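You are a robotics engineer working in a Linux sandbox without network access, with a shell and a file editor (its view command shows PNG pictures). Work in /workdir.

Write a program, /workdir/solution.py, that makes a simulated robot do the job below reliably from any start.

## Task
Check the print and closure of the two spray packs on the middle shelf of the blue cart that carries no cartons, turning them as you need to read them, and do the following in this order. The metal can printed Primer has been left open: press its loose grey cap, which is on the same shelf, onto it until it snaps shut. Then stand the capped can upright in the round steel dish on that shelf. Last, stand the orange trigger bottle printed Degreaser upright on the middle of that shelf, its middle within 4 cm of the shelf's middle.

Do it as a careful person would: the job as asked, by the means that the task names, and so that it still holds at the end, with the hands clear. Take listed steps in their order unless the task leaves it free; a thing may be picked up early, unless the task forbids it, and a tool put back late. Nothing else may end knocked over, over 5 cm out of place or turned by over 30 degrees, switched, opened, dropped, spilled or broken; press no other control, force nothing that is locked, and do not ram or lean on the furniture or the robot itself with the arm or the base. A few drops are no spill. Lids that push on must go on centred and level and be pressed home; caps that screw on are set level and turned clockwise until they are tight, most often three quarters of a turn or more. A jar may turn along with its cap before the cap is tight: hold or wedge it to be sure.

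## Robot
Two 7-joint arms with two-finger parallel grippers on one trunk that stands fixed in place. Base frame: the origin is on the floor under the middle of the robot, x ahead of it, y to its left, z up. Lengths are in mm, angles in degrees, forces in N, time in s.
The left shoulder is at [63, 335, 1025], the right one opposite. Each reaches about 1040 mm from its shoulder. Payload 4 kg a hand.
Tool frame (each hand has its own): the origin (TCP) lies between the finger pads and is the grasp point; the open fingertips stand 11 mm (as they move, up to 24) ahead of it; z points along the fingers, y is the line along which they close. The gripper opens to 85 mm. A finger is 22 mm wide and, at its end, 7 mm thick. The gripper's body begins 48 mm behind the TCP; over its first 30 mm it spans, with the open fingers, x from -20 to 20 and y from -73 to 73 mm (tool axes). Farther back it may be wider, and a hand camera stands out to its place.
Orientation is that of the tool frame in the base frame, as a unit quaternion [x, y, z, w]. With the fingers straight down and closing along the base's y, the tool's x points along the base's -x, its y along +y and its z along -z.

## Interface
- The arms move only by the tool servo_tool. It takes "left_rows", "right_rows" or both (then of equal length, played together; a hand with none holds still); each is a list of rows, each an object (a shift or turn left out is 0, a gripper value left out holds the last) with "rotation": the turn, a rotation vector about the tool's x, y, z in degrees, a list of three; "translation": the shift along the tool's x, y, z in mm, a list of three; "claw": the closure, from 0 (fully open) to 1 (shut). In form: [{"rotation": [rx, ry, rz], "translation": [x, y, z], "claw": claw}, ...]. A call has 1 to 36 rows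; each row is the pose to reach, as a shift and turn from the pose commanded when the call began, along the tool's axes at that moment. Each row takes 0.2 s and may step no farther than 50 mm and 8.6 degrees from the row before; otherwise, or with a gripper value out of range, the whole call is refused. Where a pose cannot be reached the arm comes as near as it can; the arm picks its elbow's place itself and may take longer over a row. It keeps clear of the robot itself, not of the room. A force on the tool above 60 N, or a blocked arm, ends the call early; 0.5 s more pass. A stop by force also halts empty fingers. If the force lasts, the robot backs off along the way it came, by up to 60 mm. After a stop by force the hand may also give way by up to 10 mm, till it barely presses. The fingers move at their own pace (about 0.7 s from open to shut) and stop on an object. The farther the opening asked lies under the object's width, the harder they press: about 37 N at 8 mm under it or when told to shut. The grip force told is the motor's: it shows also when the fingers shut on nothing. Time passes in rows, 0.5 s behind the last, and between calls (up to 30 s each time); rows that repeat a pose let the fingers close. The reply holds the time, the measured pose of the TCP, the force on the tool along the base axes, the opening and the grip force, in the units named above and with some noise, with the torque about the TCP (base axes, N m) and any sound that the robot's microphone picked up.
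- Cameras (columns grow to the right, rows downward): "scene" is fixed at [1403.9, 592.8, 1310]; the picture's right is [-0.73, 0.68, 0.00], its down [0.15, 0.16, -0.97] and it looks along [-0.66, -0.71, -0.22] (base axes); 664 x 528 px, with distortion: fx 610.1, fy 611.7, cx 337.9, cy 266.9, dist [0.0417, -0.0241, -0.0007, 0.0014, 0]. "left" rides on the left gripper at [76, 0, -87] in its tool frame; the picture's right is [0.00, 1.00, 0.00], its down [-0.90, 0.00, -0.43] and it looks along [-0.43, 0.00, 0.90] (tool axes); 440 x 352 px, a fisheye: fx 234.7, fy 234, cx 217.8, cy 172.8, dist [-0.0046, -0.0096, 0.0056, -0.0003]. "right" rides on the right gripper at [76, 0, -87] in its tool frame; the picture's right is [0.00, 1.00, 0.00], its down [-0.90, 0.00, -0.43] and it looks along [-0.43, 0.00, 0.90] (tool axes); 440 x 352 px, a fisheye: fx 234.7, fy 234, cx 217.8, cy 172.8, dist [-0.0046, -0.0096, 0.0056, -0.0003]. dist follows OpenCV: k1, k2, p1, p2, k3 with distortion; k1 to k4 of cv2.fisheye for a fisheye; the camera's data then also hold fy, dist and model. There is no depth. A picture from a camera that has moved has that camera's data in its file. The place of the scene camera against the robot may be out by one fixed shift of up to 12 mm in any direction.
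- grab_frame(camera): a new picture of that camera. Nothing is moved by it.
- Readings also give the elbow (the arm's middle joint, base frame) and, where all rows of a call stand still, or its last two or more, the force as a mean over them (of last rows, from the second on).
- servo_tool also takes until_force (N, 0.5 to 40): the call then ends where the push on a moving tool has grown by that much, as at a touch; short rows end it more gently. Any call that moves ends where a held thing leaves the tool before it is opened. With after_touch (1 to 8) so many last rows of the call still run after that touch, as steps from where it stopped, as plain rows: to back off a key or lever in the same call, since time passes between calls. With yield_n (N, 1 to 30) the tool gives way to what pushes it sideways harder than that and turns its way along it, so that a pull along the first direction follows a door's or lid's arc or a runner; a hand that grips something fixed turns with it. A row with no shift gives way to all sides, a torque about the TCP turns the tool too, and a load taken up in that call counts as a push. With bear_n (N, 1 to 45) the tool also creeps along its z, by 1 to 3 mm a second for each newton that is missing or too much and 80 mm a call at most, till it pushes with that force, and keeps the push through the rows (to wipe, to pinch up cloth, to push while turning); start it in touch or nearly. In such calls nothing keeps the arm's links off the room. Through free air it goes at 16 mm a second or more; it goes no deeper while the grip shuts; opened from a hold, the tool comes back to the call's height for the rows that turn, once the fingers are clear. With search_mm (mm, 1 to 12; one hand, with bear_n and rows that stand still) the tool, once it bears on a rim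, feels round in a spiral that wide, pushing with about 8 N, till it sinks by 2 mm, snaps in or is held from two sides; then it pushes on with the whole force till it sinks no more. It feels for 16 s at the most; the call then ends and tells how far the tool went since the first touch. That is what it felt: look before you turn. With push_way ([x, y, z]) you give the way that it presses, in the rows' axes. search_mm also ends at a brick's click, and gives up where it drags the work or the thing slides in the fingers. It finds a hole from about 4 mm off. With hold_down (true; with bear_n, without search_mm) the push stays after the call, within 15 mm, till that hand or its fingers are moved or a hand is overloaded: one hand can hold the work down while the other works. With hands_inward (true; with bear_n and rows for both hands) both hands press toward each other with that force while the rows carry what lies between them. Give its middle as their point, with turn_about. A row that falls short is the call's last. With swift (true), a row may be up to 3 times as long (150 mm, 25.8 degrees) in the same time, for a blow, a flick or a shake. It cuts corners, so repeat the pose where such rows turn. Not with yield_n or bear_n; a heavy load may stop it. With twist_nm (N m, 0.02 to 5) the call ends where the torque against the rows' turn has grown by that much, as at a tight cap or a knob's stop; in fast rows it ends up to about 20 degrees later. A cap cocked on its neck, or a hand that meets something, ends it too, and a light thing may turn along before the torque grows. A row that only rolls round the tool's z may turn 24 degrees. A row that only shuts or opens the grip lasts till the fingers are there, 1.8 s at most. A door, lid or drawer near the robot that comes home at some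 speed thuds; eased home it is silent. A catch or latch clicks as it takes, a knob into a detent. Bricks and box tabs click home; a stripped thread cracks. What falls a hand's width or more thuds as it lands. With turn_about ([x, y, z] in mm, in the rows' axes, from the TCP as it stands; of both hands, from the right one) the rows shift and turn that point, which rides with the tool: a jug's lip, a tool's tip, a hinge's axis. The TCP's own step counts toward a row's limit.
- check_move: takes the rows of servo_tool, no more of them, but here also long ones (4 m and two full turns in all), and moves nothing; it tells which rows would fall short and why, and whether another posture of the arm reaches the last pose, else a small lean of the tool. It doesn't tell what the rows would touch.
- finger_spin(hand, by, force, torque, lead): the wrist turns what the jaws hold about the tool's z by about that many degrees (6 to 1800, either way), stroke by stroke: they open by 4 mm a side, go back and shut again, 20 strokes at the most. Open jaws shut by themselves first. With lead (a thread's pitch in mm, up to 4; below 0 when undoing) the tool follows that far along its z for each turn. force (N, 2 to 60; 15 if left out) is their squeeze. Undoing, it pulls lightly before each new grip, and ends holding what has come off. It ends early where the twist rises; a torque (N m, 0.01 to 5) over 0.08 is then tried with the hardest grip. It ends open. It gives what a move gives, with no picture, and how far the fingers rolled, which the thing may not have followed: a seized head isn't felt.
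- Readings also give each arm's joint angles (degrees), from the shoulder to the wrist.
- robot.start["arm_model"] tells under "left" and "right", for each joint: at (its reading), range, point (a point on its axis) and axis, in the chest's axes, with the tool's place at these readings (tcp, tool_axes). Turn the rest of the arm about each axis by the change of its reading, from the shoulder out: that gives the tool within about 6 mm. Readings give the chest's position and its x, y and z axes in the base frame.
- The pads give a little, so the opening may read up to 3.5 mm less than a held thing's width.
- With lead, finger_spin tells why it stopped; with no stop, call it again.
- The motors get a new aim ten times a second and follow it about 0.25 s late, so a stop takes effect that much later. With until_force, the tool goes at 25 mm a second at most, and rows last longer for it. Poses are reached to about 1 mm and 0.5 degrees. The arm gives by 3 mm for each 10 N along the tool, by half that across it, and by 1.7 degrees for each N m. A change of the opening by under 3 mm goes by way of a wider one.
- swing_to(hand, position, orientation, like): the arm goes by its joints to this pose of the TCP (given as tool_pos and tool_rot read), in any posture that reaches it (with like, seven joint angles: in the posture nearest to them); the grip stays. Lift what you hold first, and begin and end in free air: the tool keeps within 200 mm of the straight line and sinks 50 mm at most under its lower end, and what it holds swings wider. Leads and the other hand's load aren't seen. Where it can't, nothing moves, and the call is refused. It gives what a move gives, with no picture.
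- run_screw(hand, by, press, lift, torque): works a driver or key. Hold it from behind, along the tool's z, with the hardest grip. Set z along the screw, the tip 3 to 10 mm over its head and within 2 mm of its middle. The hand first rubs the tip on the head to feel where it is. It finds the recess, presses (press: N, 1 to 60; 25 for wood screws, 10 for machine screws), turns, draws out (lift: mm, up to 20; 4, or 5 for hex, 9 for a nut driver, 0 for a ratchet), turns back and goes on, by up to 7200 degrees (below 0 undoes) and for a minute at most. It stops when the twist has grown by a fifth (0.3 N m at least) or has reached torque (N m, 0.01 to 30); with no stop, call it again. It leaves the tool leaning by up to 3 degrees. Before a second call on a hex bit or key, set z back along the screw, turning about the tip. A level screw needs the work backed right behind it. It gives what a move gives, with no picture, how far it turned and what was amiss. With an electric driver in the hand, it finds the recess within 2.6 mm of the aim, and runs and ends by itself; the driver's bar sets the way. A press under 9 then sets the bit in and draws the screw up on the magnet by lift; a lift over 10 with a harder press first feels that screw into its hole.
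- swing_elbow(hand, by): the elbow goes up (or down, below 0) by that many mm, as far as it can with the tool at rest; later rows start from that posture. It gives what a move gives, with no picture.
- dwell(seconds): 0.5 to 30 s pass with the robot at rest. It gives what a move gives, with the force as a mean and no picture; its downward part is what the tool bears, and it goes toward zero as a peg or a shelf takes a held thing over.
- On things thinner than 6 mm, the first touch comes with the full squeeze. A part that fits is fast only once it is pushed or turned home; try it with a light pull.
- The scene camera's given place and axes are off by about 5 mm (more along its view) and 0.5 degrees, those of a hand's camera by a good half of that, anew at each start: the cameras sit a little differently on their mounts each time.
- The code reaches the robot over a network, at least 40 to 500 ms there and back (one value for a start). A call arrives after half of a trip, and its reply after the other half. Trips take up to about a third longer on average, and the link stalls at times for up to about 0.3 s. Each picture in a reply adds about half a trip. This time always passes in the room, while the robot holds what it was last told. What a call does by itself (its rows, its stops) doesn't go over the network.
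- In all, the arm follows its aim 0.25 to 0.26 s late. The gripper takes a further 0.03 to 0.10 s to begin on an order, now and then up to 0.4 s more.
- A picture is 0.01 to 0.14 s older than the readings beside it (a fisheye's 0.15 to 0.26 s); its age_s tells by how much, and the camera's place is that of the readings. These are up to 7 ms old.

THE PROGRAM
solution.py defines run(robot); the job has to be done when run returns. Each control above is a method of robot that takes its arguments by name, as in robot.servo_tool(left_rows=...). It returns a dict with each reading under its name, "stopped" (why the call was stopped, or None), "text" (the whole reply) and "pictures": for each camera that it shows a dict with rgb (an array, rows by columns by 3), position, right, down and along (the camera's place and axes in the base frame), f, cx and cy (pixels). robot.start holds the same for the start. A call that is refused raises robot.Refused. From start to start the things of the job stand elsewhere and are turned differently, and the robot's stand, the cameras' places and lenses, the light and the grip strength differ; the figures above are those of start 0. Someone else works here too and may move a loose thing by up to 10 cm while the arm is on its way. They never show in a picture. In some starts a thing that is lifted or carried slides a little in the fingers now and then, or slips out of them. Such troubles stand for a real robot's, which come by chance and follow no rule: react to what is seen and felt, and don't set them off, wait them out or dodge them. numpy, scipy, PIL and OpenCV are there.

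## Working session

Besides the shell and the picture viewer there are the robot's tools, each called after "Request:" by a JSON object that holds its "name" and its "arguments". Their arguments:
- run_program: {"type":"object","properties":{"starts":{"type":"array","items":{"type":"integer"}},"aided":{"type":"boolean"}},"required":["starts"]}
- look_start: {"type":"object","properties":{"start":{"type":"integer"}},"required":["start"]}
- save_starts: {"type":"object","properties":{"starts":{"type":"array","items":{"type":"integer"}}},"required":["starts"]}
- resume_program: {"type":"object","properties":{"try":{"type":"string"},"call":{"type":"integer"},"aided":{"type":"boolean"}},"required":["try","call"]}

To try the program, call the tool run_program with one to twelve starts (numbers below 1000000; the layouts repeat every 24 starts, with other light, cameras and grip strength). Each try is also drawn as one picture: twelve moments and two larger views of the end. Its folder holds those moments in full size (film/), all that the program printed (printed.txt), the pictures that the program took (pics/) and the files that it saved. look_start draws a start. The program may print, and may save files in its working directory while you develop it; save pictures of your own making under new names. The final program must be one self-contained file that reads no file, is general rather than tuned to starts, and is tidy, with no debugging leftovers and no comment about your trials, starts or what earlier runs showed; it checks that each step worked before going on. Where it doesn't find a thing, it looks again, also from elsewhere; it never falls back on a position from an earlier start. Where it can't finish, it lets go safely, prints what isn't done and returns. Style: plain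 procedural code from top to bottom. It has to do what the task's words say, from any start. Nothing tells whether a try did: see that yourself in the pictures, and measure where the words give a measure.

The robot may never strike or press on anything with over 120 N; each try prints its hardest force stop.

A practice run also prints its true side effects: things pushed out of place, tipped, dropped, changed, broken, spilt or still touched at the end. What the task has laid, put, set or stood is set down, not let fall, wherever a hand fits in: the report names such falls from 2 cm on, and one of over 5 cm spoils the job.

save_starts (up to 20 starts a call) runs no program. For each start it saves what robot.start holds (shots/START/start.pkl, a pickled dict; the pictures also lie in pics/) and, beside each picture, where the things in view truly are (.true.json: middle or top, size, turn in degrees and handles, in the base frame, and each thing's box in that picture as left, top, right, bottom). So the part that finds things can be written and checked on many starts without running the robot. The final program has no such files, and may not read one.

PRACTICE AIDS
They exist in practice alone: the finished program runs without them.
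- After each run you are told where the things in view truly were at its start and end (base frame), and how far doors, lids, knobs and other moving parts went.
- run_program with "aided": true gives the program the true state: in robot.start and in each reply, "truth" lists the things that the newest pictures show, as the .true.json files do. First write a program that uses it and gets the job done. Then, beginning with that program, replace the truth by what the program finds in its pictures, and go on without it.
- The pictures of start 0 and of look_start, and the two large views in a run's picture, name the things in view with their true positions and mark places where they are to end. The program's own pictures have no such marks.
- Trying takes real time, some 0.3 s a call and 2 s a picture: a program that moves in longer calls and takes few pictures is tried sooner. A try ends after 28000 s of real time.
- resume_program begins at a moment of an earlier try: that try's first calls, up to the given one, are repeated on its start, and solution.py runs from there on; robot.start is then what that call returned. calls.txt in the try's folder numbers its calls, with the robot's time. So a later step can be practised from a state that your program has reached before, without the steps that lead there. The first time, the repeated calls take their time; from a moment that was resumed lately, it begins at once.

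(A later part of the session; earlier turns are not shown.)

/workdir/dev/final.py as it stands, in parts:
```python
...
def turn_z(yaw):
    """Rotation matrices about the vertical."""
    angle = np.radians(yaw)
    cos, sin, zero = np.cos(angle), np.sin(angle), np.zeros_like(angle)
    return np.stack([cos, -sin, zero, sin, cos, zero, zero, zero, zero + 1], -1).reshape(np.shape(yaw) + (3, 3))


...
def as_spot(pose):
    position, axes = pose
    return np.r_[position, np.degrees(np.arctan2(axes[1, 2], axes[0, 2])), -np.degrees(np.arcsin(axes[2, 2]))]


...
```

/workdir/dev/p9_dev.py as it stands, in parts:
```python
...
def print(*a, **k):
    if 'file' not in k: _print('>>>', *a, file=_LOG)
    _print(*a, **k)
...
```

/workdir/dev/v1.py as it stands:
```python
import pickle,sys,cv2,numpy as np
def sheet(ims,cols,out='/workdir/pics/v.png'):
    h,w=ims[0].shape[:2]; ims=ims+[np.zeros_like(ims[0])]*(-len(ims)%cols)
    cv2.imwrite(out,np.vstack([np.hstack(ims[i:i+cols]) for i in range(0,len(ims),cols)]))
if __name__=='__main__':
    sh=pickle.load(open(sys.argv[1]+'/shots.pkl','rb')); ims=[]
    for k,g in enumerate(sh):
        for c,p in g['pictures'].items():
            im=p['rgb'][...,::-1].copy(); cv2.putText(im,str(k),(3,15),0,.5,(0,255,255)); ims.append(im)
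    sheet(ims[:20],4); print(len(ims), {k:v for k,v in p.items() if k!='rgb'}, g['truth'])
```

```bash
cd /workdir; ls runs | tail -15; cat dev/lg.sh; cat dev/sv.py; sh dev/lg.sh 016_start31 "centre\|stand the bottle" 120 190
```

```text
013_start30
014_start31
015_start31
016_start25
016_start26
016_start27
016_start29
016_start30
016_start31
016_start33
016_start36
016_start38
016_start39
016_start41
016_start42
# usage: lg.sh RUN PATTERN N  : N lines after the first match
f=/workdir/runs/$1/log.txt
n=$(grep -n -m1 "$2" $f | cut -d: -f1)
sed -n "${n},$((n+$3))p" $f | cut -c1-${4:-200}
# python3 sv.py RUN COLS SCALE idx... (or RUN:idx) -> pics/v.png
import pickle,sys,cv2,numpy as np
from v1 import sheet
run,cols,S=sys.argv[1],int(sys.argv[2]),float(sys.argv[3]); ims=[]; C={}
for a in sys.argv[4:]:
    r,k=(a.split(':') if ':' in a else (run,a))
    if r not in C: C[r]=pickle.load(open(f'/workdir/runs/{r}/shots.pkl','rb'))
    g=C[r][int(k)]; p=list(g['pictures'].values())[0]
    im=cv2.resize(p['rgb'][...,::-1].copy(),None,fx=S,fy=S,interpolation=cv2.INTER_CUBIC); cv2.putText(im,r[-7:]+' '+k,(3,15),0,.5,(0,255,255)); ims.append(im)
    if g['truth']: print(a,[(t['name'][:9],t['centre'],t.get('tilt'),t.get('yaw'),t.get('foot_top_z')) for t in g['truth'] if t['name'] in ('degreaser bottle',)])
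sheet(ims,cols)
>>> Next: stand the bottle on the middle of the shelf
      stance left bottle 1015 [  5.2 147.4 885.   93. ] yaw 0 0.1s
      stance right bottle 1221 [  5.2 147.4 885.   93. ] yaw 6 0.1s
      stance left bottle 42 [ -1.9   2.4 885.   93. ] yaw 0 0.1s
      stance right bottle 42 [ -1.9   2.4 885.   93. ] yaw 0 0.1s
73 t138 r use_hand/travel [-332.7   -1.5 1044.9    0.7   24.8] F [ 1.2  0.4 -0.1] o 84.8 0.0 q [ 50  31 -27 107 -94 -77  48]  
74 t142 r use_hand/swing [-425.2 -108.3 1339.6   49.5   -5. ] F [0.  0.6 0.7] o 84.8 0.0 q [ 67 -31  13 134 -38 -26  44]  
75 t147 r use_hand/swing [-427.7 -733.5 1339.7  -49.8   -5. ] F [ 0.4 -0.8  0.4] o 84.8 0.0 q [-29 -30  15 134 -40 -28  46]  
76 t152 l use_hand/swing [-441.6   55.1 1340.   -26.6   -5.2] F [ 0.6 -0.1 -0.2] o 85.4 0.1 q [ 66 -31  13 134 -40 -27  46]  
77 t155 l use_hand/swing [-331.8   -0.7 1044.7    0.5   24.9] F [-1.   0.2 -0.2] o 85.4 0.0 q [ 25  24 -46 126 -73 -65  45]  
78 t159 l close_in/travel [ -79.4  147.2 1050.7    0.7    4.1] F [ 0.4  0.2 -0.2] o 85.4 0.1 q [  1  46 -32 109 -18 -63  30]  
   pic 26 call 79
      fit bottle [  9.8 147.9 885.   86.1] 0.57 err [ 0.1  1.3  0.  -3.9]
80 t161 l close_in/set_opening [ -79.5  146.6 1050.8    0.7    4.1] F [ 0.  -1.3  0.3] o 46.3 0.0 q [  1  46 -32 109 -18 -63  30]  
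81 t163 l pick_up/close_in [ -32.   148.1 1047.2    0.7    4.1] F [-0.1  0.6 -0.9] o 46.3 0.0 q [  2  49 -30 100 -17 -57  31]  
   pic 27 call 82
      fit bottle [ 15.6 148.7 885.   95.4] 0.44 err [6.  2.1 0.  5.4]
83 t166 l pick_up/close_in [  15.8  148.8 1044.6    0.7    4.1] F [-0.7 -0.4  0.5] o 46.3 0.1 q [  3  53 -30  90 -17 -51  34]  
      TRUE bottle [  7.3 150.4 885. ] yaw 78.0 tilt 0.0
   pic 28 call 84
      fit bottle [  8.3 153.2 885.   78.6] 0.23 err [1.  2.7 0.  0.6]
>>> Trouble: the bottle is not where it was
85 t169 l recover/let_go [ -38.9  149.1 1048.7    0.7    4.1] F [0.3 0.  0.3] o 46.3 0.1 q [  2  48 -30 101 -17 -58  31]  
86 t170 l let_go/set_opening [ -38.8  149.  1048.7    0.7    4.1] F [ 0.7 -0.3 -0.1] o 85.0 0.1 q [  2  48 -30 101 -17 -58  31]  
87 t172 l recover/let_go [ -69.2  148.7 1051.     0.7    4.1] F [ 0.2 -0.5 -0.3] o 85.0 0.0 q [  1  46 -32 107 -17 -62  30]  
88 t175 l survey/travel [-333.3    0.9 1043.9    0.2   25. ] F [0.1 0.  0.1] o 85.0 0.0 q [ 25  23 -45 126 -73 -64  44]  
   pic 29 call 89
      cart [813.1 -39.9   0.  -10.1] 0.50
      fit can [ -99.8 -127.5  899.    -6. ] 0.44 err [-1.9  2.4  0.   0. ]
      fit bottle [  4.8 150.  885.   79.2] 0.54 err [-2.4 -0.4  0.   1.2]
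      fit dish [ -99.1 -127.6  885.     0. ] 0.38 err [-0.3  3.5  0.   0. ]
      fit dish [ -99.  -127.7  885.     0. ] 0.38 err [-0.3  3.5  0.   0. ]
      ^search 0.2s
      fit cap [ 85.2 202.8 885.    0. ] 0.23 err [ 183.1  332.8 -161.     0. ]
      ^search 0.1s
90 t179 l survey/travel [-333.5  121.1 1044.4  -30.6   24.9] F [0.6 0.3 0.8] o 85.0 0.1 q [-57  32 -81 137   2 -22  34]  
   pic 30 call 91
      cart [813.7 -41.2   0.  -10. ] 0.55
      fit dish [ -99.  -126.6  885.     0. ] 0.43 err [-0.3  4.5  0.   0. ]
      fit dish [ -99.1 -126.6  885.     0. ] 0.43 err [-0.3  4.5  0.   0. ]
      ^search 0.1s
      fit cap [215.9 130.  885.    0. ] 0.21 err [ 313.8  260.  -161.     0. ]
      ^search 0.1s
92 t183 l survey/travel [-331.7 -118.6 1044.8   15.4   25.1] F [ 0.7  0.  -0.1] o 85.0 0.0 q [ 49  40 -40  95 -89 -88  53]  
   pic 31 call 93
      cart [814.3 -38.    0.   -9.7] 0.52
      fit dish [ -99.6 -126.8  885.     0. ] 0.46 err [-0.9  4.3  0.   0. ]
      fit cap [ 294.2 -179.7  885.     0. ] 0.37 err [ 392.1  -49.7 -161.     0. ]
      ^search 0.2s
>>> Trouble: not found standing on the shelf: cap
94 t186 l survey/travel [-331.1    4.1 1045.3   -0.1   24.8] F [-0.4  0.6  0.3] o 85.0 0.1 q [ 24  23 -45 127 -72 -63  44]  
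   pic 32 call 95
      cart [812.4 -40.5   0.  -10. ] 0.48
      fit can [-104.  -125.7  899.    -6. ] 0.45 err [-6.1  4.2  0.   0. ]
      fit bottle [  3.  149.4 885.   79.2] 0.56 err [-4.2 -1.   0.   1.2]
      fit dish [ -98.9 -127.3  885.     0. ] 0.49 err [-0.2  3.9  0.   0. ]
>>> Next: stand the bottle on the middle of the shelf
      stance left bottle 1165 [  3.  149.4 885.   79.2] yaw 0 0.1s
      stance right bottle 1333 [  3.  149.4 885.   79.2] yaw 18 0.1s
      stance left bottle 42 [ -1.8   1.2 885.   79.2] yaw 0 0.1s
      stance right bottle 42 [ -1.8   1.2 885.   79.2] yaw 0 0.1s
96 t190 l close_in/travel [ -82.5  149.6 1050.     0.     3.9] F [ 0.7  0.1 -0.4] o 85.0 0.1 q [  1  45 -31 110 -16 -63  28]  
   pic 33 call 97
      fit bottle [  8.6 152.  885.   78.9] 0.59 err [1.3 1.6 0.  0.9]
98 t192 l close_in/set_opening [ -82.8  149.4 1050.2   -0.2    3.9] F [ 1.1  0.3 -0.7] o 46.5 0.1 q [  1  45 -31 110 -16 -63  28]  
99 t194 l pick_up/close_in [ -34.3  152.9 1047.4   -0.2    3.9] F [-0.1  0.3  0.2] o 46.5 0.0 q [  1  49 -30 100 -15 -57  30]  
   pic 34 call 100
      fit bottle [  8.5 152.3 885.   78.9] 0.45 err [1.2 1.9 0.  0.9]
101 t197 l pick_up/close_in [   7.9  152.1 1045.3   -0.2    3.9] F [-0.3 -0.6 -0.5] o 46.5 0.0 q [  2  52 -30  92 -15 -52  32]  
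   pic 35 call 102
      fit bottle [ 21.9 154.3 885.   78. ] 0.31 err [15.5  1.9  1.   4. ]
>>> Trouble: the bottle is not where it was
103 t200 l recover/let_go [ -46.3  153.1 1048.9   -0.1    3.7] F [-0.3  0.  -0.9] o 46.5 0.1 q [  1  48 -30 103 -15 -58  30]  
      TRUE bottle [  9.  152.7 885. ] yaw 79.0 tilt 0.0
104 t201 l let_go/set_opening [ -46.3  153.  1048.9   -0.1    3.7] F [0.1 0.  0.6] o 85.2 0.0 q [  1  48 -30 103 -15 -58  30]  
105 t202 l recover/let_go [ -76.4  153.4 1051.2   -0.1    3.7] F [-0.3  0.2  0.5] o 85.2 0.1 q [  0  45 -31 109 -15 -62  28]  
106 t206 l survey/travel [-331.8    2.5 1044.8    0.3   24.9] F [0.3 0.9 0.1] o 85.2 0.1 q [ 25  23 -44 126 -73 -63  45]  
   pic 36 call 107
      cart [813.  -39.8   0.  -10.3] 0.50
      fit can [-103.4 -125.3  899.    -6. ] 0.47 err [-5.5  4.6  0.   0. ]
      fit bottle [  4.6 151.9 885.   79.8] 0.57 err [-4.4 -0.8  0.   0.8]
      fit dish [ -99.5 -126.4  885.     0. ] 0.53 err [-0.8  4.8  0.   0. ]
>>> Next: stand the bottle on the middle of the shelf
      stance left bottle 1144 [  4.6 151.9 885.   79.8] yaw 0 0.1s
      stance right bottle 1358 [  4.6 151.9 885.   79.8] yaw 18 0.1s
      stance left bottle 42 [ -1.4   2.  885.   79.8] yaw 0 0.1s
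      stance right bottle 42 [ -1.4   2.  885.   79.8] yaw 0 0.1s
108 t210 l close_in/travel [ -79.8  153.5 1050.9   -0.2    4. ] F [ 0.8  0.2 -0.1] o 85.2 0.0 q [  0  45 -31 110 -15 -62  29]  
   pic 37 call 109
      fit bottle [ 10.4 154.6 885.   79.5] 0.61 err [1.4 1.8 0.  0.5]
110 t212 l close_in/set_opening [ -79.7  153.5 1050.9   -0.2    3.9] F [0.4 0.9 0. ] o 46.4 0.2 q [  0  45 -31 110 -15 -62  29]  
111 t215 l pick_up/close_in [ -30.8  155.5 1047.3   -0.2    3.9] F [0.3 0.4 0.2] o 46.4 0.0 q [  1  49 -30 100 -14 -56  30]  
   pic 38 call 112
      fit bottle [ 15.2 155.1 885.   86.7] 0.45 err [6.2 2.4 0.  7.7]
113 t218 l pick_up/close_in [  15.2  155.5 1044.4   -0.2    4. ] F [-0.5 -1.1  0.5] o 46.4 0.1 q [  2  53 -29  90 -14 -50  32]  
      TRUE bottle [ 28.  153.1 883. ] yaw 77.0 tilt 10.0
   pic 39 call 114
      fit bottle [ 39.  154.8 885.   70.8] 0.31 err [11.1  1.7  2.  -6.2]
>>> Trouble: the bottle is not where it was
115 t220 l recover/let_go [ -38.8  155.9 1049.3   -0.2    3.9] F [ 0.1 -0.9 -0.8] o 46.4 0.0 q [  0  48 -30 102 -14 -57  29]  
      TRUE bottle [  8.6 152.8 885. ] yaw 76.0 tilt 0.0
116 t222 l let_go/set_opening [ -38.8  155.7 1048.2   -0.1    3.9] F [-0.1  0.3 -0.5] o 85.1 0.0 q [  0  48 -30 102 -14 -57  29]  
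117 t223 l recover/let_go [ -69.7  156.  1050.9   -0.2    3.9] F [ 1.  -0.1  0.7] o 85.1 0.1 q [  0  46 -30 108 -15 -61  28]  
118 t227 l survey/travel [-331.9    4.3 1043.9   -0.2   25.3] F [ 0.1  0.2 -0.9] o 85.1 0.1 q [ 25  22 -43 127 -72 -62  44]  
   pic 40 call 119
      cart [813.  -40.4   0.  -10.6] 0.49
      fit can [-105.5 -124.5  899.    -6. ] 0.46 err [-7.6  5.5  0.   0. ]
      fit bottle [  6.2 153.2 885.   77.1] 0.55 err [-2.4  0.4  0.   1.1]
      fit dish [ -99.8 -126.1  885.     0. ] 0.47 err [-1.1  5.   0.   0. ]
>>> Next: stand the bottle on the middle of the shelf
      stance left bottle 1199 [  6.2 153.2 885.   77.1] yaw 0 0.1s
      stance right bottle 1363 [  6.2 153.2 885.   77.1] yaw 18 0.1s
      stance left bottle 42 [ -1.3   1.4 885.   77.1] yaw 0 0.1s
      stance right bottle 42 [ -1.3   1.4 885.   77.1] yaw 0 0.1s
120 t231 l close_in/travel [ -78.3  154.5 1049.9   -0.8    4. ] F [-0.7  0.1  1.4] o 85.1 0.0 q [  0  45 -31 109 -14 -61  28]  
   pic 41 call 121
      fit bottle [  9.9 155.2 885.   76.8] 0.60 err [1.3 2.4 0.  0.8]
122 t233 l close_in/set_opening [ -78.8  155.5 1050.3   -0.7    4. ] F [-0.2 -0.3 -0.1] o 46.6 0.1 q [  0  45 -31 110 -14 -61  28]  
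123 t236 l pick_up/close_in [ -31.8  156.1 1048.1   -0.8    4. ] F [ 0.3 -0.1 -0.3] o 46.6 0.0 q [  1  48 -29 100 -13 -55  29]  
   pic 42 call 124
      fit bottle [ 15.6 155.9 885.   84.9] 0.45 err [7.  3.1 0.  8.9]
```

```bash
cd /workdir/dev; python3 sv.py 016_start31 3 1.3 27 28 34 35 38 39
```

```text
27 [('degreaser', [849.0, 109.0, 997.0], 0, -90.0, [885.0, 1110.0])]
28 [('degreaser', [849.0, 113.0, 997.0], 0, -102.0, [885.0, 1110.0])]
34 [('degreaser', [849.0, 113.0, 997.0], 0, -102.0, [885.0, 1110.0])]
35 [('degreaser', [849.0, 115.0, 998.0], 1, -106.0, [884.0, 1111.0])]
38 [('degreaser', [851.0, 115.0, 997.0], 0, -101.0, [885.0, 1110.0])]
39 [('degreaser', [870.0, 112.0, 999.0], 10, -103.0, [883.0, 1114.0])]
```

View /workdir/pics/v.png

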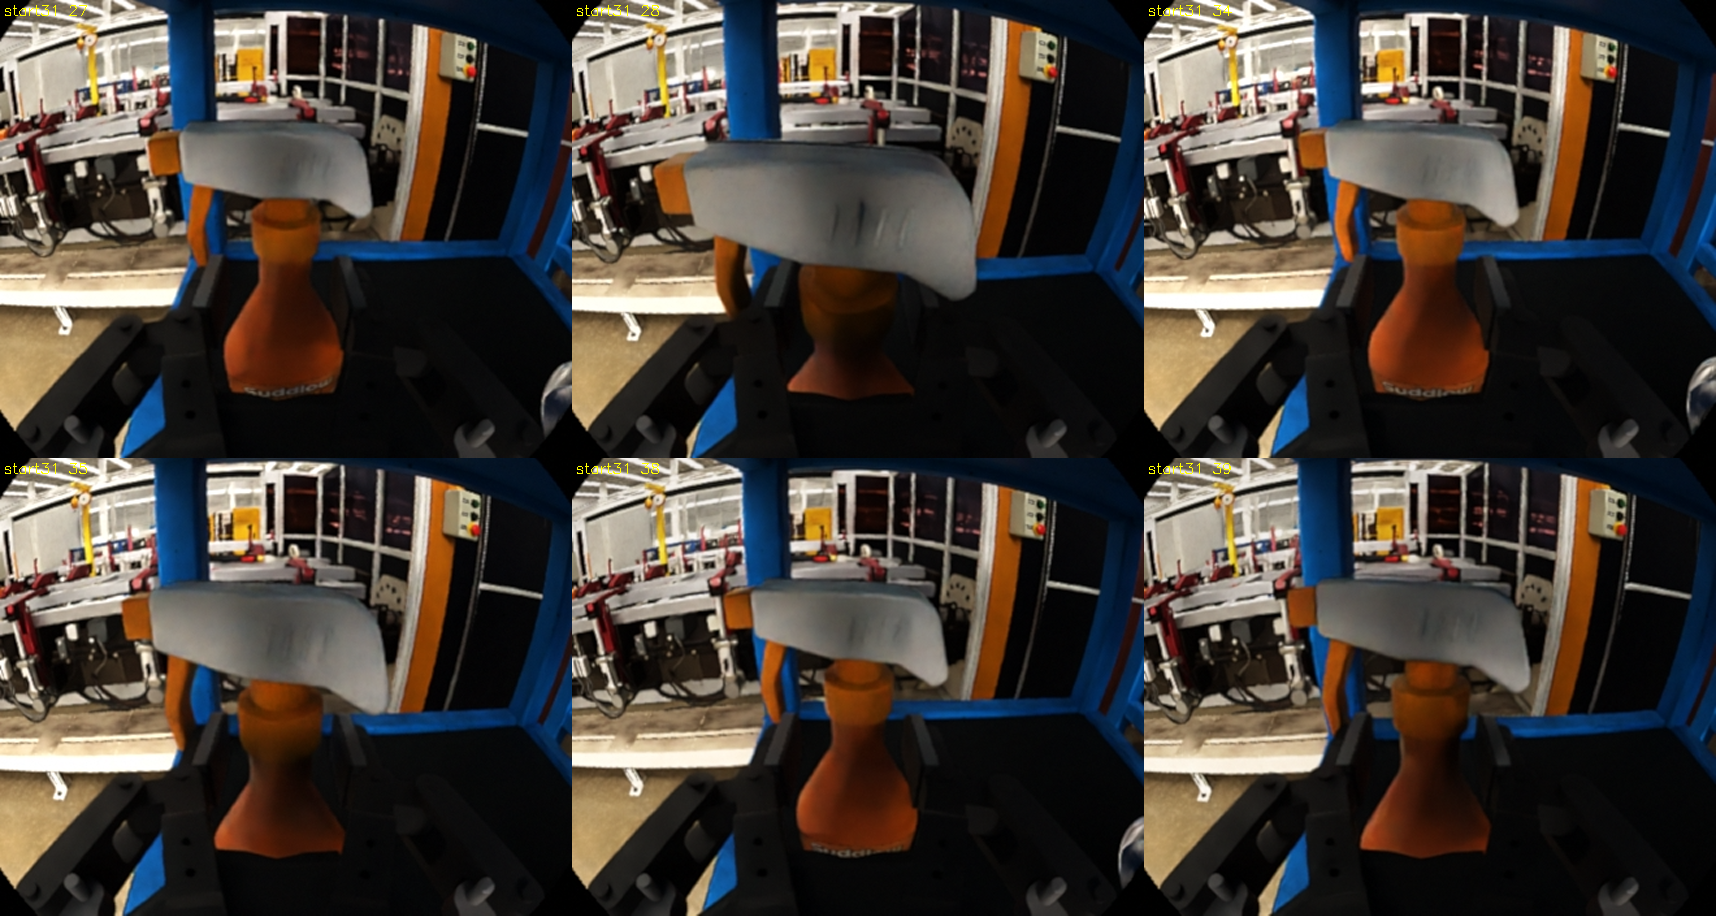

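```bash
cd /workdir/dev; cat > t11.py <<'E'
import pickle,glob,sys,numpy as np
sys.path.insert(0,'.')
import final as F
np.set_printoptions(suppress=True,precision=1,linewidth=200)
for r in sorted(glob.glob('/workdir/runs/01[2-9]_*/shots.pkl')+glob.glob('/workdir/runs/02*/shots.pkl')):
    S=pickle.load(open(r,'rb'))
    for i,g in enumerate(S[:-1]):
        if g['by']!='close_in' or g['opening']>50 or not g['truth']: continue
        n=S[i+1]
        if n['by']!='close_in' or n['opening']>50: continue
        def tb(g):
            t=[t for t in g['truth'] if t['name']=='degreaser bottle'][0]
            return np.r_[t['centre'][:2],t['foot_top_z'][0],t['yaw']+180,t.get('tilt',0)]
        a,b=tb(g),tb(n); s=F.as_spot(n['pose'])
        ax=a[:2]-8.3*F.turn_z(a[3])[:2,0]
        rel=(np.r_[ax,0]-s[:3])@F.turn_z(s[3])
        print(r.split('/')[3],i,'o',n['opening'],'bottle in hand',rel[:2],'h',round(s[2]-885,1),'relyaw',round(a[3]-s[3]),'moved',b-a)
E
python3 t11.py
```

```text
012_start25 24 o 42.2 bottle in hand [2.2 2.7] h 149.8 relyaw 82 moved [0. 0. 0. 0. 0.]
012_start26 24 o 41.9 bottle in hand [ 1.4 -1.7] h 150.4 relyaw 81 moved [0. 0. 0. 0. 0.]
012_start26 28 o 42.4 bottle in hand [-0.5 -1.9] h 149.4 relyaw 83 moved [0. 0. 0. 0. 0.]
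012_start26 32 o 42.5 bottle in hand [ 1.3 -1.1] h 150.4 relyaw 89 moved [0. 0. 0. 0. 0.]
012_start26 36 o 42.1 bottle in hand [ 0.1 -1.6] h 151.0 relyaw 83 moved [0. 0. 0. 0. 0.]
012_start26 40 o 42.0 bottle in hand [ 3.2 -0.3] h 149.9 relyaw 90 moved [0. 0. 0. 0. 0.]
012_start26 44 o 42.6 bottle in hand [-0.1  0.4] h 149.6 relyaw 84 moved [0. 0. 0. 0. 0.]
012_start26 48 o 41.5 bottle in hand [ 4.7 -1.2] h 150.4 relyaw 89 moved [0. 0. 0. 0. 0.]
012_start26 52 o 42.4 bottle in hand [-0.1 -0.7] h 149.2 relyaw 83 moved [0. 0. 0. 0. 0.]
012_start26 56 o 41.8 bottle in hand [ 1.5 -0.8] h 149.9 relyaw 89 moved [0. 0. 0. 0. 0.]
012_start26 60 o 41.8 bottle in hand [-0.9 -1.1] h 149.3 relyaw 83 moved [0. 0. 0. 0. 0.]
012_start27 24 o 42.3 bottle in hand [ 2.1 -1.2] h 151.2 relyaw 87 moved [0. 0. 0. 0. 0.]
012_start27 28 o 42.6 bottle in hand [ 3.9 -0.7] h 150.0 relyaw 93 moved [0. 0. 0. 0. 0.]
012_start27 32 o 42.4 bottle in hand [ 2.3 -0.9] h 150.2 relyaw 86 moved [0. 0. 0. 0. 0.]
012_start28 25 o 42.1 bottle in hand [ 1.3 -0. ] h 150.4 relyaw 76 moved [0. 0. 0. 0. 0.]
012_start29 24 o 42.5 bottle in hand [5.2 1.1] h 150.5 relyaw 88 moved [0. 0. 0. 0. 0.]
012_start29 28 o 41.9 bottle in hand [ 5.4 -0. ] h 149.1 relyaw 87 moved [0. 0. 0. 0. 0.]
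012_start29 32 o 42.3 bottle in hand [ 3.1 -0.6] h 150.1 relyaw 88 moved [0. 0. 0. 0. 0.]
012_start29 36 o 42.1 bottle in hand [ 6.7 -0. ] h 149.7 relyaw 88 moved [0. 0. 0. 0. 0.]
012_start29 40 o 42.7 bottle in hand [ 5.  -0.2] h 150.9 relyaw 88 moved [0. 0. 0. 0. 0.]
012_start29 44 o 41.8 bottle in hand [5. 0.] h 151.1 relyaw 88 moved [0. 0. 0. 0. 0.]
012_start29 48 o 42.5 bottle in hand [6.4 0.9] h 150.2 relyaw 87 moved [0. 0. 0. 0. 0.]
012_start29 52 o 41.5 bottle in hand [6.9 0.5] h 150.7 relyaw 88 moved [0. 0. 0. 0. 0.]
012_start29 56 o 42.2 bottle in hand [6.1 0.1] h 149.7 relyaw 77 moved [0. 0. 0. 0. 0.]
012_start29 60 o 42.5 bottle in hand [4.9 1. ] h 149.0 relyaw 83 moved [0. 0. 0. 0. 0.]
012_start30 26 o 42.3 bottle in hand [ 6.  -1.7] h 149.6 relyaw 87 moved [0. 0. 0. 0. 0.]
012_start30 38 o 41.6 bottle in hand [ 5.1 -1.6] h 149.5 relyaw 83 moved [0. 0. 0. 0. 0.]
012_start31 24 o 42.4 bottle in hand [ 1.7 -1.5] h 149.2 relyaw 88 moved [0. 0. 0. 0. 0.]
012_start32 24 o 42.6 bottle in hand [ 3.4 -2. ] h 150.3 relyaw 88 moved [0. 0. 0. 0. 0.]
012_start33 24 o 42.1 bottle in hand [ 2.  -2.2] h 149.7 relyaw 87 moved [0. 0. 0. 0. 0.]
012_start33 28 o 42.0 bottle in hand [ 2.6 -2.1] h 149.3 relyaw 87 moved [0. 0. 0. 0. 0.]
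012_start33 32 o 42.3 bottle in hand [ 1.1 -1.9] h 149.5 relyaw 88 moved [0. 0. 0. 0. 0.]
012_start33 36 o 42.5 bottle in hand [ 2.2 -1.9] h 149.8 relyaw 89 moved [0. 0. 0. 0. 0.]
012_start33 40 o 42.5 bottle in hand [ 3.2 -2.4] h 149.8 relyaw 89 moved [0. 0. 0. 0. 0.]
012_start33 44 o 42.4 bottle in hand [ 2.2 -2. ] h 149.4 relyaw 90 moved [ 0.  0.  0. -1.  0.]
012_start33 48 o 42.0 bottle in hand [ 1.3 -2.4] h 149.0 relyaw 90 moved [0. 0. 0. 0. 0.]
012_start33 52 o 42.5 bottle in hand [ 1.8 -1.4] h 149.6 relyaw 91 moved [0. 0. 0. 0. 0.]
012_start33 56 o 42.3 bottle in hand [ 1.5 -1.8] h 150.2 relyaw 90 moved [0. 0. 0. 0. 0.]
012_start34 24 o 42.2 bottle in hand [-0.2 -1.1] h 150.4 relyaw 87 moved [0. 0. 0. 0. 0.]
012_start34 28 o 42.3 bottle in hand [-0.2  0.7] h 149.4 relyaw 82 moved [0. 0. 0. 0. 0.]
012_start34 32 o 41.9 bottle in hand [ 2.  -0.8] h 150.9 relyaw 87 moved [0. 0. 0. 0. 0.]
012_start34 36 o 42.1 bottle in hand [0.7 0.9] h 150.6 relyaw 87 moved [0. 0. 0. 0. 0.]
012_start34 40 o 42.5 bottle in hand [2.1 0.5] h 149.5 relyaw 82 moved [0. 0. 0. 0. 0.]
012_start35 24 o 41.9 bottle in hand [ 6.2 -1.1] h 149.9 relyaw 87 moved [0. 0. 0. 0. 0.]
012_start35 28 o 42.2 bottle in hand [ 4.3 -1. ] h 149.6 relyaw 88 moved [0. 0. 0. 0. 0.]
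012_start35 32 o 41.7 bottle in hand [ 3.  -1.8] h 149.8 relyaw 81 moved [0. 0. 0. 0. 0.]
012_start35 36 o 42.0 bottle in hand [-0.5 -1.7] h 150.8 relyaw 88 moved [0. 0. 0. 0. 0.]
012_start35 40 o 41.7 bottle in hand [ 5.7 -0.1] h 149.7 relyaw 89 moved [0. 0. 0. 0. 0.]
016_start25 38 o 46.5 bottle in hand [2.6 0.3] h 160.3 relyaw 94 moved [ 0.  1.  0. -2.  0.]
016_start26 28 o 46.0 bottle in hand [-4.1 -1.8] h 160.5 relyaw 87 moved [ 0.  2. -1. -3.  1.]
016_start27 27 o 46.1 bottle in hand [ 1.3 -0.6] h 159.6 relyaw 93 moved [ 0.  2.  0. -2.  0.]
016_start29 30 o 46.3 bottle in hand [ 0.7 -1.1] h 159.3 relyaw 100 moved [ 0.  3.  0. -7.  0.]
016_start29 42 o 46.7 bottle in hand [3.  2.1] h 162.0 relyaw 99 moved [ 1.  0.  0. -2.  0.]
016_start30 28 o 46.1 bottle in hand [ 3.2 -1.9] h 159.7 relyaw 93 moved [-1.  2.  0. -5.  0.]
016_start31 27 o 46.3 bottle in hand [-6.1 -2.1] h 159.6 relyaw 99 moved [  0.   4.   0. -12.   0.]
016_start31 34 o 46.5 bottle in hand [-0.6 -1.7] h 160.3 relyaw 88 moved [ 0.  2. -1. -4.  1.]
016_start31 38 o 46.4 bottle in hand [-6.2 -2.8] h 159.4 relyaw 89 moved [19. -3. -2. -2. 10.]
016_start31 42 o 46.6 bottle in hand [-7. -3.] h 160.1 relyaw 87 moved [19. -3. -2. -2.  9.]
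016_start33 27 o 46.2 bottle in hand [ 3.4 -1.7] h 159.9 relyaw 99 moved [-1.  3.  0. -7.  0.]
016_start36 27 o 46.3 bottle in hand [-2.9 -0.8] h 159.7 relyaw 94 moved [-1.  2.  0. -6.  0.]
016_start38 27 o 46.2 bottle in hand [ 3.8 -1.3] h 159.4 relyaw 93 moved [ 0.  2.  0. -4.  0.]
016_start38 48 o 46.0 bottle in hand [5.8 0.2] h 161.2 relyaw 95 moved [ 1.  1.  0. -2.  0.]
016_start38 58 o 45.6 bottle in hand [ 1.2 -0. ] h 159.8 relyaw 94 moved [ 0.  1.  0. -2.  0.]
016_start39 27 o 46.2 bottle in hand [ 3.7 -0.6] h 160.5 relyaw 100 moved [ 0.  2.  0. -6.  0.]
016_start41 29 o 46.5 bottle in hand [2.1 0.3] h 159.0 relyaw 100 moved [ 0.  2.  0. -5.  0.]
```

```bash
cd /workdir/dev; cat st.py; python3 st.py 016 | head -60
```

```text
import re,glob,sys,numpy as np,collections
np.set_printoptions(suppress=True,linewidth=200,precision=1)
D=collections.defaultdict(list)
for pat in sys.argv[1:]:
  for f in sorted(glob.glob(f'../runs/{pat}*/log.txt')):
    last='';step='';sc=None;o=85;prevhold=None
    for l in open(f):
        if l.startswith('>>> Next'): step=l.split()[2]+l.split()[4]
        m=re.match(r'\d+ t\d+ (\w) (\S+) .* o (\S+) ',l)
        if m: last=m[2]; o=float(m[3])
        m=re.match(r'\s+inhand (\S+)',l)
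        if m: sc=float(m[1])
        m=re.match(r'\s+hold \[([^\]]*)\] err \[([^\]]*)\]',l)
        if m:
            h=np.array(m[1].split(),float)
            if sc is not None:
                D[('hold',step,last)].append(np.r_[sc*100,np.array(m[2].split(),float)])
                if np.abs(h-prevhold)[:3].max()>5: print('slide',f[8:20],step,last,(h-prevhold))
            prevhold=h; sc=None
        m=re.match(r'\s+fit (\w+) \[[^\]]*\] (\S+) err \[([^\]]*)\]',l)
        if m and (last.startswith('survey') or (m[1] in step and 'close_in' in last) or m[1]=='can' and last=='cap_the_can/travel' or m[1]=='dish' and step=='standcan'):
            D[('fit '+m[1],step if not last.startswith('survey') else '',last)].append(np.r_[float(m[2])*100,np.array(m[3].split(),float)])
for k,v in sorted(D.items()):
    v=np.array(v); print(*k,len(v),'score',np.percentile(v[:,0],[0,10,50]),'err lo',np.percentile(v[:,1:],2,axis=0),'hi',np.percentile(v[:,1:],98,axis=0))
slide 016_start25/ standcan put_down/travel [ -0.6   0.  -20.5   0. ]
slide 016_start25/ standbottle pick_up/lift [5.1 0.  0.5 4.5]
slide 016_start29/ standbottle put_down/travel [ 5.6  0.  -0.4  1.8]
slide 016_start29/ standbottle centre_bottle/put_down [ -5.8   0.   -8.8 -12.6]
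slide 016_start29/ standbottle recover/lift [-6.9  0.   2.5 -4.5]
slide 016_start30/ standcan pick_up/lift [  7.1   0.  -34.5   0. ]
slide 016_start30/ standbottle pick_up/lift [-10.    0.   -0.4  -9.9]
slide 016_start33/ standbottle put_down/travel [ -9.5   0.  -13.4  -6.3]
slide 016_start38/ standbottle pick_up/lift [ 5.6  0.  -0.6  7.2]
slide 016_start38/ standbottle put_down/travel [ 5.1  0.  -2.2  0.9]
slide 016_start38/ standbottle pick_up/lift [ 6.2  0.  -1.8  8.1]
slide 016_start41/ standcan pick_up/lift [  7.2   0.  -34.    0. ]
slide 016_start41/ standbottle put_down/travel [  0.9   0.   -5.6 -11.7]
slide 016_start42/ standcan put_down/travel [10.5  0.   6.9  0. ]
slide 016_start42/ standcan stand_can_in_dish/put_down [ -1.6   0.  -24.6   0. ]
fit bottle  survey/travel 74 score [53. 55. 59.] err lo [-11.6  -5.1  -2.7  -3.7] hi [3.6 3.8 1.2 8.3]
fit bottle standbottle close_in/settle 13 score [30. 31. 34.] err lo [-5.  -1.8  0.  -0.8] hi [ 2.5  3.5  1.4 15.3]
fit bottle standbottle close_in/travel 17 score [55. 55. 59.] err lo [-6.2 -1.6  0.  -4.5] hi [1.4 2.3 1.2 5.1]
fit bottle standbottle pick_up/close_in 21 score [23. 31. 44.] err lo [-4.1 -1.1  0.  -5.4] hi [13.7  2.9  2.   8.6]
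fit can  survey/travel 122 score [19. 25. 45.] err lo [ -30.3 -128.     0.     0. ] hi [393.7 167.6  69.    0. ]
fit can presscap cap_the_can/travel 12 score [52. 54. 57.] err lo [-2.6 -1.1  0.   0. ] hi [5.8 1.9 0.  0. ]
fit can standcan close_in/settle 4 score [46.  48.1 53. ] err lo [-2.1 -1.   0.   0. ] hi [0.4 1.3 0.  0. ]
fit can standcan close_in/travel 13 score [49. 51. 54.] err lo [-4.1 -0.9  0.   0. ] hi [0.5 1.9 0.  0. ]
fit can standcan pick_up/close_in 22 score [44.  46.3 52. ] err lo [-5.1 -1.6  0.   0. ] hi [0.6 1.8 0.  0. ]
fit cap  survey/travel 67 score [ 0.  0. 35.] err lo [  -3.9 -130.9 -161.     0. ] hi [337.1 197.7   0.    0. ]
fit cap presscap close_in/settle 10 score [58.  63.4 67.5] err lo [-2.2 -0.7  0.   0. ] hi [2.2 2.1 0.  0. ]
fit cap presscap close_in/travel 24 score [59. 65. 69.] err lo [-2.9 -1.9  0.   0. ] hi [5.5 2.7 0.  0. ]
fit cap presscap pick_up/close_in 38 score [40.  58.7 63. ] err lo [-3.1 -2.5  0.   0. ] hi [2.  1.8 0.  0. ]
fit dish  survey/travel 172 score [15. 28. 41.] err lo [-25.2  -1.2   0.    0. ] hi [265.3 162.2   0.    0. ]
fit dish standcan close_in/travel 14 score [43. 46. 56.] err lo [-3.9 -0.6  0.   0. ] hi [1.8 3.3 0.  0. ]
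hold presscap <module>/cap_the_can 12 score [27.  30.1 34.5] err lo [-2.8 -0.3 -1.4  0. ] hi [2.8 0.4 0.8 0. ]
hold presscap cap_the_can/put_down 12 score [37.  39.5 50. ] err lo [-2.8 -0.4 -1.2  0. ] hi [2.2 0.4 1.  0. ]
hold presscap cap_the_can/travel 12 score [43.  43.2 48.5] err lo [-3.4 -0.7 -1.   0. ] hi [2.5 0.3 0.9 0. ]
hold presscap pick_up/lift 24 score [28.  32.6 43.5] err lo [-3.3 -0.6 -1.1  0. ] hi [1.  0.5 0.8 0. ]
hold presscap put_down/travel 12 score [32.  36.2 51.5] err lo [-3.1 -0.5 -1.   0. ] hi [1.4 0.5 0.7 0. ]
hold standbottle centre_bottle/put_down 13 score [22.  30.2 34. ] err lo [-9.5 -0.8 -5.9 -7.6] hi [ 8.   0.8  1.7 10.3]
hold standbottle pick_up/lift 13 score [26.  28.2 30. ] err lo [-9.8 -1.9 -0.8 -6. ] hi [ 3.3  0.6  4.1 14.8]
hold standbottle put_down/travel 14 score [24.  26.9 33. ] err lo [ -9.1  -2.5  -3.8 -11.5] hi [ 8.7  0.9  3.  12.2]
hold standbottle recover/lift 1 score [29. 29. 29.] err lo [ -3.1   0.3  -4.  -10.1] hi [ -3.1   0.3  -4.  -10.1]
hold standbottle recover/put_down 1 score [30. 30. 30.] err lo [-10.1   1.6  -2.7 -14.1] hi [-10.1   1.6  -2.7 -14.1]
hold standcan pick_up/lift 15 score [50.  50.4 53. ] err lo [-1.8 -0.4 -1.4  0. ] hi [0.6 0.7 0.8 0. ]
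hold standcan put_down/travel 14 score [22.  43.6 53.5] err lo [ -0.8 -13.4 -20.1   0. ] hi [22.4  0.8 66.   0. ]
hold standcan recover/lift 1 score [48. 48. 48.] err lo [  0.3   0.4 -20.2   0. ] hi [  0.3   0.4 -20.2   0. ]
hold standcan recover/put_down 1 score [38. 38. 38.] err lo [ -1.    0.2 -19.5   0. ] hi [ -1.    0.2 -19.5   0. ]
hold standcan stand_can_in_dish/put_down 13 score [23.  43.6 53. ] err lo [ -1.5 -15.2 -15.7   0. ] hi [20.5  0.6 49.5  0. ]
```

```bash
cd /workdir; grep -n ">>>" runs/016_start29/log.txt | cut -c1-150; sh dev/lg.sh 016_start29 "stand the bottle" 75 175
```

```text
23:>>> Next: press the cap onto the can
109:>>> Next: stand the can in the dish
168:>>> Trouble: not found standing on the shelf: dish
175:>>> Next: stand the bottle on the middle of the shelf
234:>>> Trouble: not found standing on the shelf: dish
241:>>> Next: stand the bottle on the middle of the shelf
273:>>> Trouble: the bottle did not come to stand where it should
299:>>> Done: the can is capped and stands in the dish, the bottle stands on the middle of the shelf.
>>> Next: stand the bottle on the middle of the shelf
      stance left bottle 1210 [ -1.3 142.5 885.   86.4] yaw 0 0.2s
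      stance right bottle 2179 [ -1.3 142.5 885.   86.4] yaw 30 0.1s
      stance left bottle 280 [-22.8  -2.  885.   86.4] yaw -12 1.1s
      stance right bottle 290 [-17.7  10.8 885.   86.4] yaw 12 1.1s
76 t136 l close_in/travel [ -84.6  142.1 1049.4    0.3    4.2] F [ 0.   0.4 -0.4] o 85.4 0.0 q [  0  58 -32  78 -15 -42  37]  
   pic 29 call 77
      fit bottle [  5.2 144.4 885.   92.4] 0.60 err [-4.6 -1.2  0.   2.4]
78 t138 l close_in/set_opening [ -84.6  142.  1049.6    0.2    4.1] F [ 0.2  0.  -0.2] o 46.3 0.2 q [  0  58 -32  78 -15 -42  37]  
79 t141 l pick_up/close_in [ -33.6  143.1 1047.     0.2    4.1] F [-0.2  0.2 -0.2] o 46.3 0.1 q [  3  63 -29  64 -16 -34  39]  
80 t142 l close_in/settle [ -36.8  145.  1047.9    0.2    4.1] F [-0.3 -1.   0. ] o 46.3 0.0 q [  2  62 -31  65 -16 -35  40]  
   pic 30 call 81
      fit bottle [ 10.1 145.9 885.   96.9] 0.44 err [0.2 0.2 0.  6.9]
82 t145 l pick_up/close_in [   9.2  146.7 1044.3    0.2    4.2] F [ 0.6 -0.1  1.3] o 46.3 0.1 q [  6  68 -28  50 -19 -26  42]  
      TRUE bottle [  8.3 148.5 885. ] yaw 83.0 tilt 0.0
   pic 31 call 83
      fit bottle [  5.3 147.3 885.   84.9] 0.30 err [-3.1 -1.2  0.   1.9]
84 t146 l close_in/set_opening [   9.1  147.1 1044.5    0.3    4.1] F [0.4 0.4 1. ] o 32.4 37.7 q [  6  68 -28  50 -19 -26  42]  
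      hold [  -3.8    0.  -159.5   94.6] err [-3.3 -0.4  0.   1.9]
85 t147 l pick_up/lift [   8.7  146.3 1044.6    0.7    4.9] F [-0.2  0.8 -4. ] o 32.4 37.8 q [  6  67 -26  50 -22 -25  44]  
   pic 32 call 86
      inhand 0.28
      hold [  -0.8   -0.  -159.2   96.4] err [0.2 0.  0.4 4.1]
   pic 33 call 87
      stance left bottle 280 [-22.8  -2.  885.   87.1] yaw -12 1.1s
88 t154 l put_down/travel [ -22.6   -2.1 1046.8  -11.7    4.9] F [-0.8  0.1 -5.5] o 32.4 37.6 q [ 11  67 -32  54 -13 -25  40]  
   pic 34 call 89
      inhand 0.33
      hold [   3.5    0.  -161.    99.1] err [ 4.6 -0.8 -1.2  6.4]
90 t156 l centre_bottle/put_down [ -26.7   -0.8 1044.6  -11.6    4.3] F [ 0.4  0.  -4.8] o 32.4 38.3 q [ 11  67 -33  56 -11 -27  39] stopped in row 9 (left hand): the force on
   pic 35 call 91
      inhand 0.34
      hold [   0.1    0.  -158.7   99.1] err [ 0.5 -0.3  0.9  6.5]
92 t158 l let_go/set_opening [ -27.5   -0.4 1045.2  -11.5    4.1] F [-0.1  0.2  0.4] o 46.9 0.0 q [ 10  67 -33  56 -11 -27  39]  
   pic 36 call 93
94 t159 l put_down/let_go [ -27.5    0.5 1043.7  -11.5    4.1] F [ 0.3 -0.8 -0.1] o 46.9 0.0 q [ 11  67 -33  56 -11 -27  39]  
95 t162 l put_down/let_go [ -80.6   11.2 1048.9  -11.6    4.1] F [-0.1 -0.4 -0.2] o 46.9 0.2 q [  7  60 -34  72  -9 -36  36]  
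96 t163 l let_go/set_opening [ -80.6   10.9 1048.2  -11.6    4.1] F [-0.3 -0.7  0. ] o 85.2 0.1 q [  7  61 -34  72  -9 -36  36]  
97 t164 l put_down/let_go [-109.8   17.5 1050.3  -11.6    4.1] F [ 0.1 -0.1 -0.4] o 85.2 0.1 q [  5  58 -35  80  -8 -40  35]  
98 t167 l survey/travel [-335.3   -4.  1044.5    0.5   24.8] F [0.3 0.2 0.3] o 85.2 0.1 q [ 19  31 -33 109 -63 -47  53]  
   pic 37 call 99
      cart [964.9 -44.2   0.   -9.9] 0.55
      fit can [-103.8 -129.3  899.   -18.1] 0.49 err [-4.1  2.   0.   0. ]
      fit bottle [-36.9  -0.5 886.5  74.6] 0.59 err [-8.7 -0.7  1.5  3.6]
      fit dish [-100.8 -130.6  885.     0. ] 0.43 err [-2.   0.5  0.   0. ]
      fit dish [-100.9 -130.4  885.     0. ] 0.43 err [-2.2  0.7  0.   0. ]
      ^search 0.2s
100 t170 l survey/travel [-335.7  117.1 1044.4  -14.9   25.2] F [-0.2 -0.1  0.6] o 85.2 0.0 q [-21  29 -47 118 -15 -25  34]  
   pic 38 call 101
      cart [964.9 -42.3   0.   -9.4] 0.53
      fit dish [-101.4 -128.6  885.     0. ] 0.42 err [-2.7  2.5  0.   0. ]
      fit dish [-101.5 -128.9  885.     0. ] 0.42 err [-2.7  2.2  0.   0. ]
      ^search 0.2s
102 t173 l survey/travel [-332.7 -123.1 1044.4   15.5   24.9] F [-0.2 -0.5  0.5] o 85.2 0.1 q [ 43  44 -29  81 -86 -71  66]  
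   pic 39 call 103
      cart [965.5 -44.2   0.   -9.3] 0.47
      fit dish [-101.9 -130.9  885.     0. ] 0.42 err [-3.2  0.2  0.   0. ]
      fit dish [-102.1 -131.   885.     0. ] 0.42 err [-3.4  0.2  0.   0. ]
      ^search 0.2s
>>> Trouble: not found standing on the shelf: dish
104 t176 l survey/travel [-335.2   -4.  1045.4    0.2   24.9] F [-0.2  0.6  0.7] o 85.2 0.0 q [ 21  30 -28 109 -63 -45  52]  
   pic 40 call 105
      cart [964.3 -44.2   0.   -9.9] 0.52
      fit can [-108.4 -127.7  899.   -18.1] 0.52 err [-8.7  3.6  0.   0. ]
      fit bottle [-39.1  -0.5 886.5  73.7] 0.60 err [-10.9  -0.8   1.5   2.7]
      fit dish [-102.4 -130.3  885.     0. ] 0.52 err [-3.6  0.8  0.   0. ]
>>> Next: stand the bottle on the middle of the shelf
      stance left bottle 1085 [-39.1  -0.5 886.5  73.7] yaw -18 0.1s
      stance right bottle 1451 [-39.1  -0.5 886.5  73.7] yaw 12 0.1s
      stance left bottle 279 [-23.2  -3.2 885.   73.7] yaw -12 1.2s
      stance right bottle 296 [-18.    9.6 885.   73.7] yaw 12 1.2s
106 t182 l close_in/travel [-118.7   25.5 1051.7  -17.9    4. ] F [0.  0.5 0.6] o 85.2 0.0 q [ -2  58 -40  81   5 -36  30]  
   pic 41 call 107
      fit bottle [-34.7  -1.4 886.5  75.2] 0.61 err [-6.5 -1.6  1.5  4.2]
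108 t183 l close_in/set_opening [-118.7   25.5 1052.   -17.9    4. ] F [ 0.2 -0.2 -0.1] o 46.7 0.0 q [ -2  58 -40  81   5 -36  30]  
109 t186 l pick_up/close_in [ -74.9   11.  1048.8  -17.9    4.1] F [-0.2 -0.2 -0.1] o 46.7 0.1 q [  2  63 -38  70   5 -30  30]  
```

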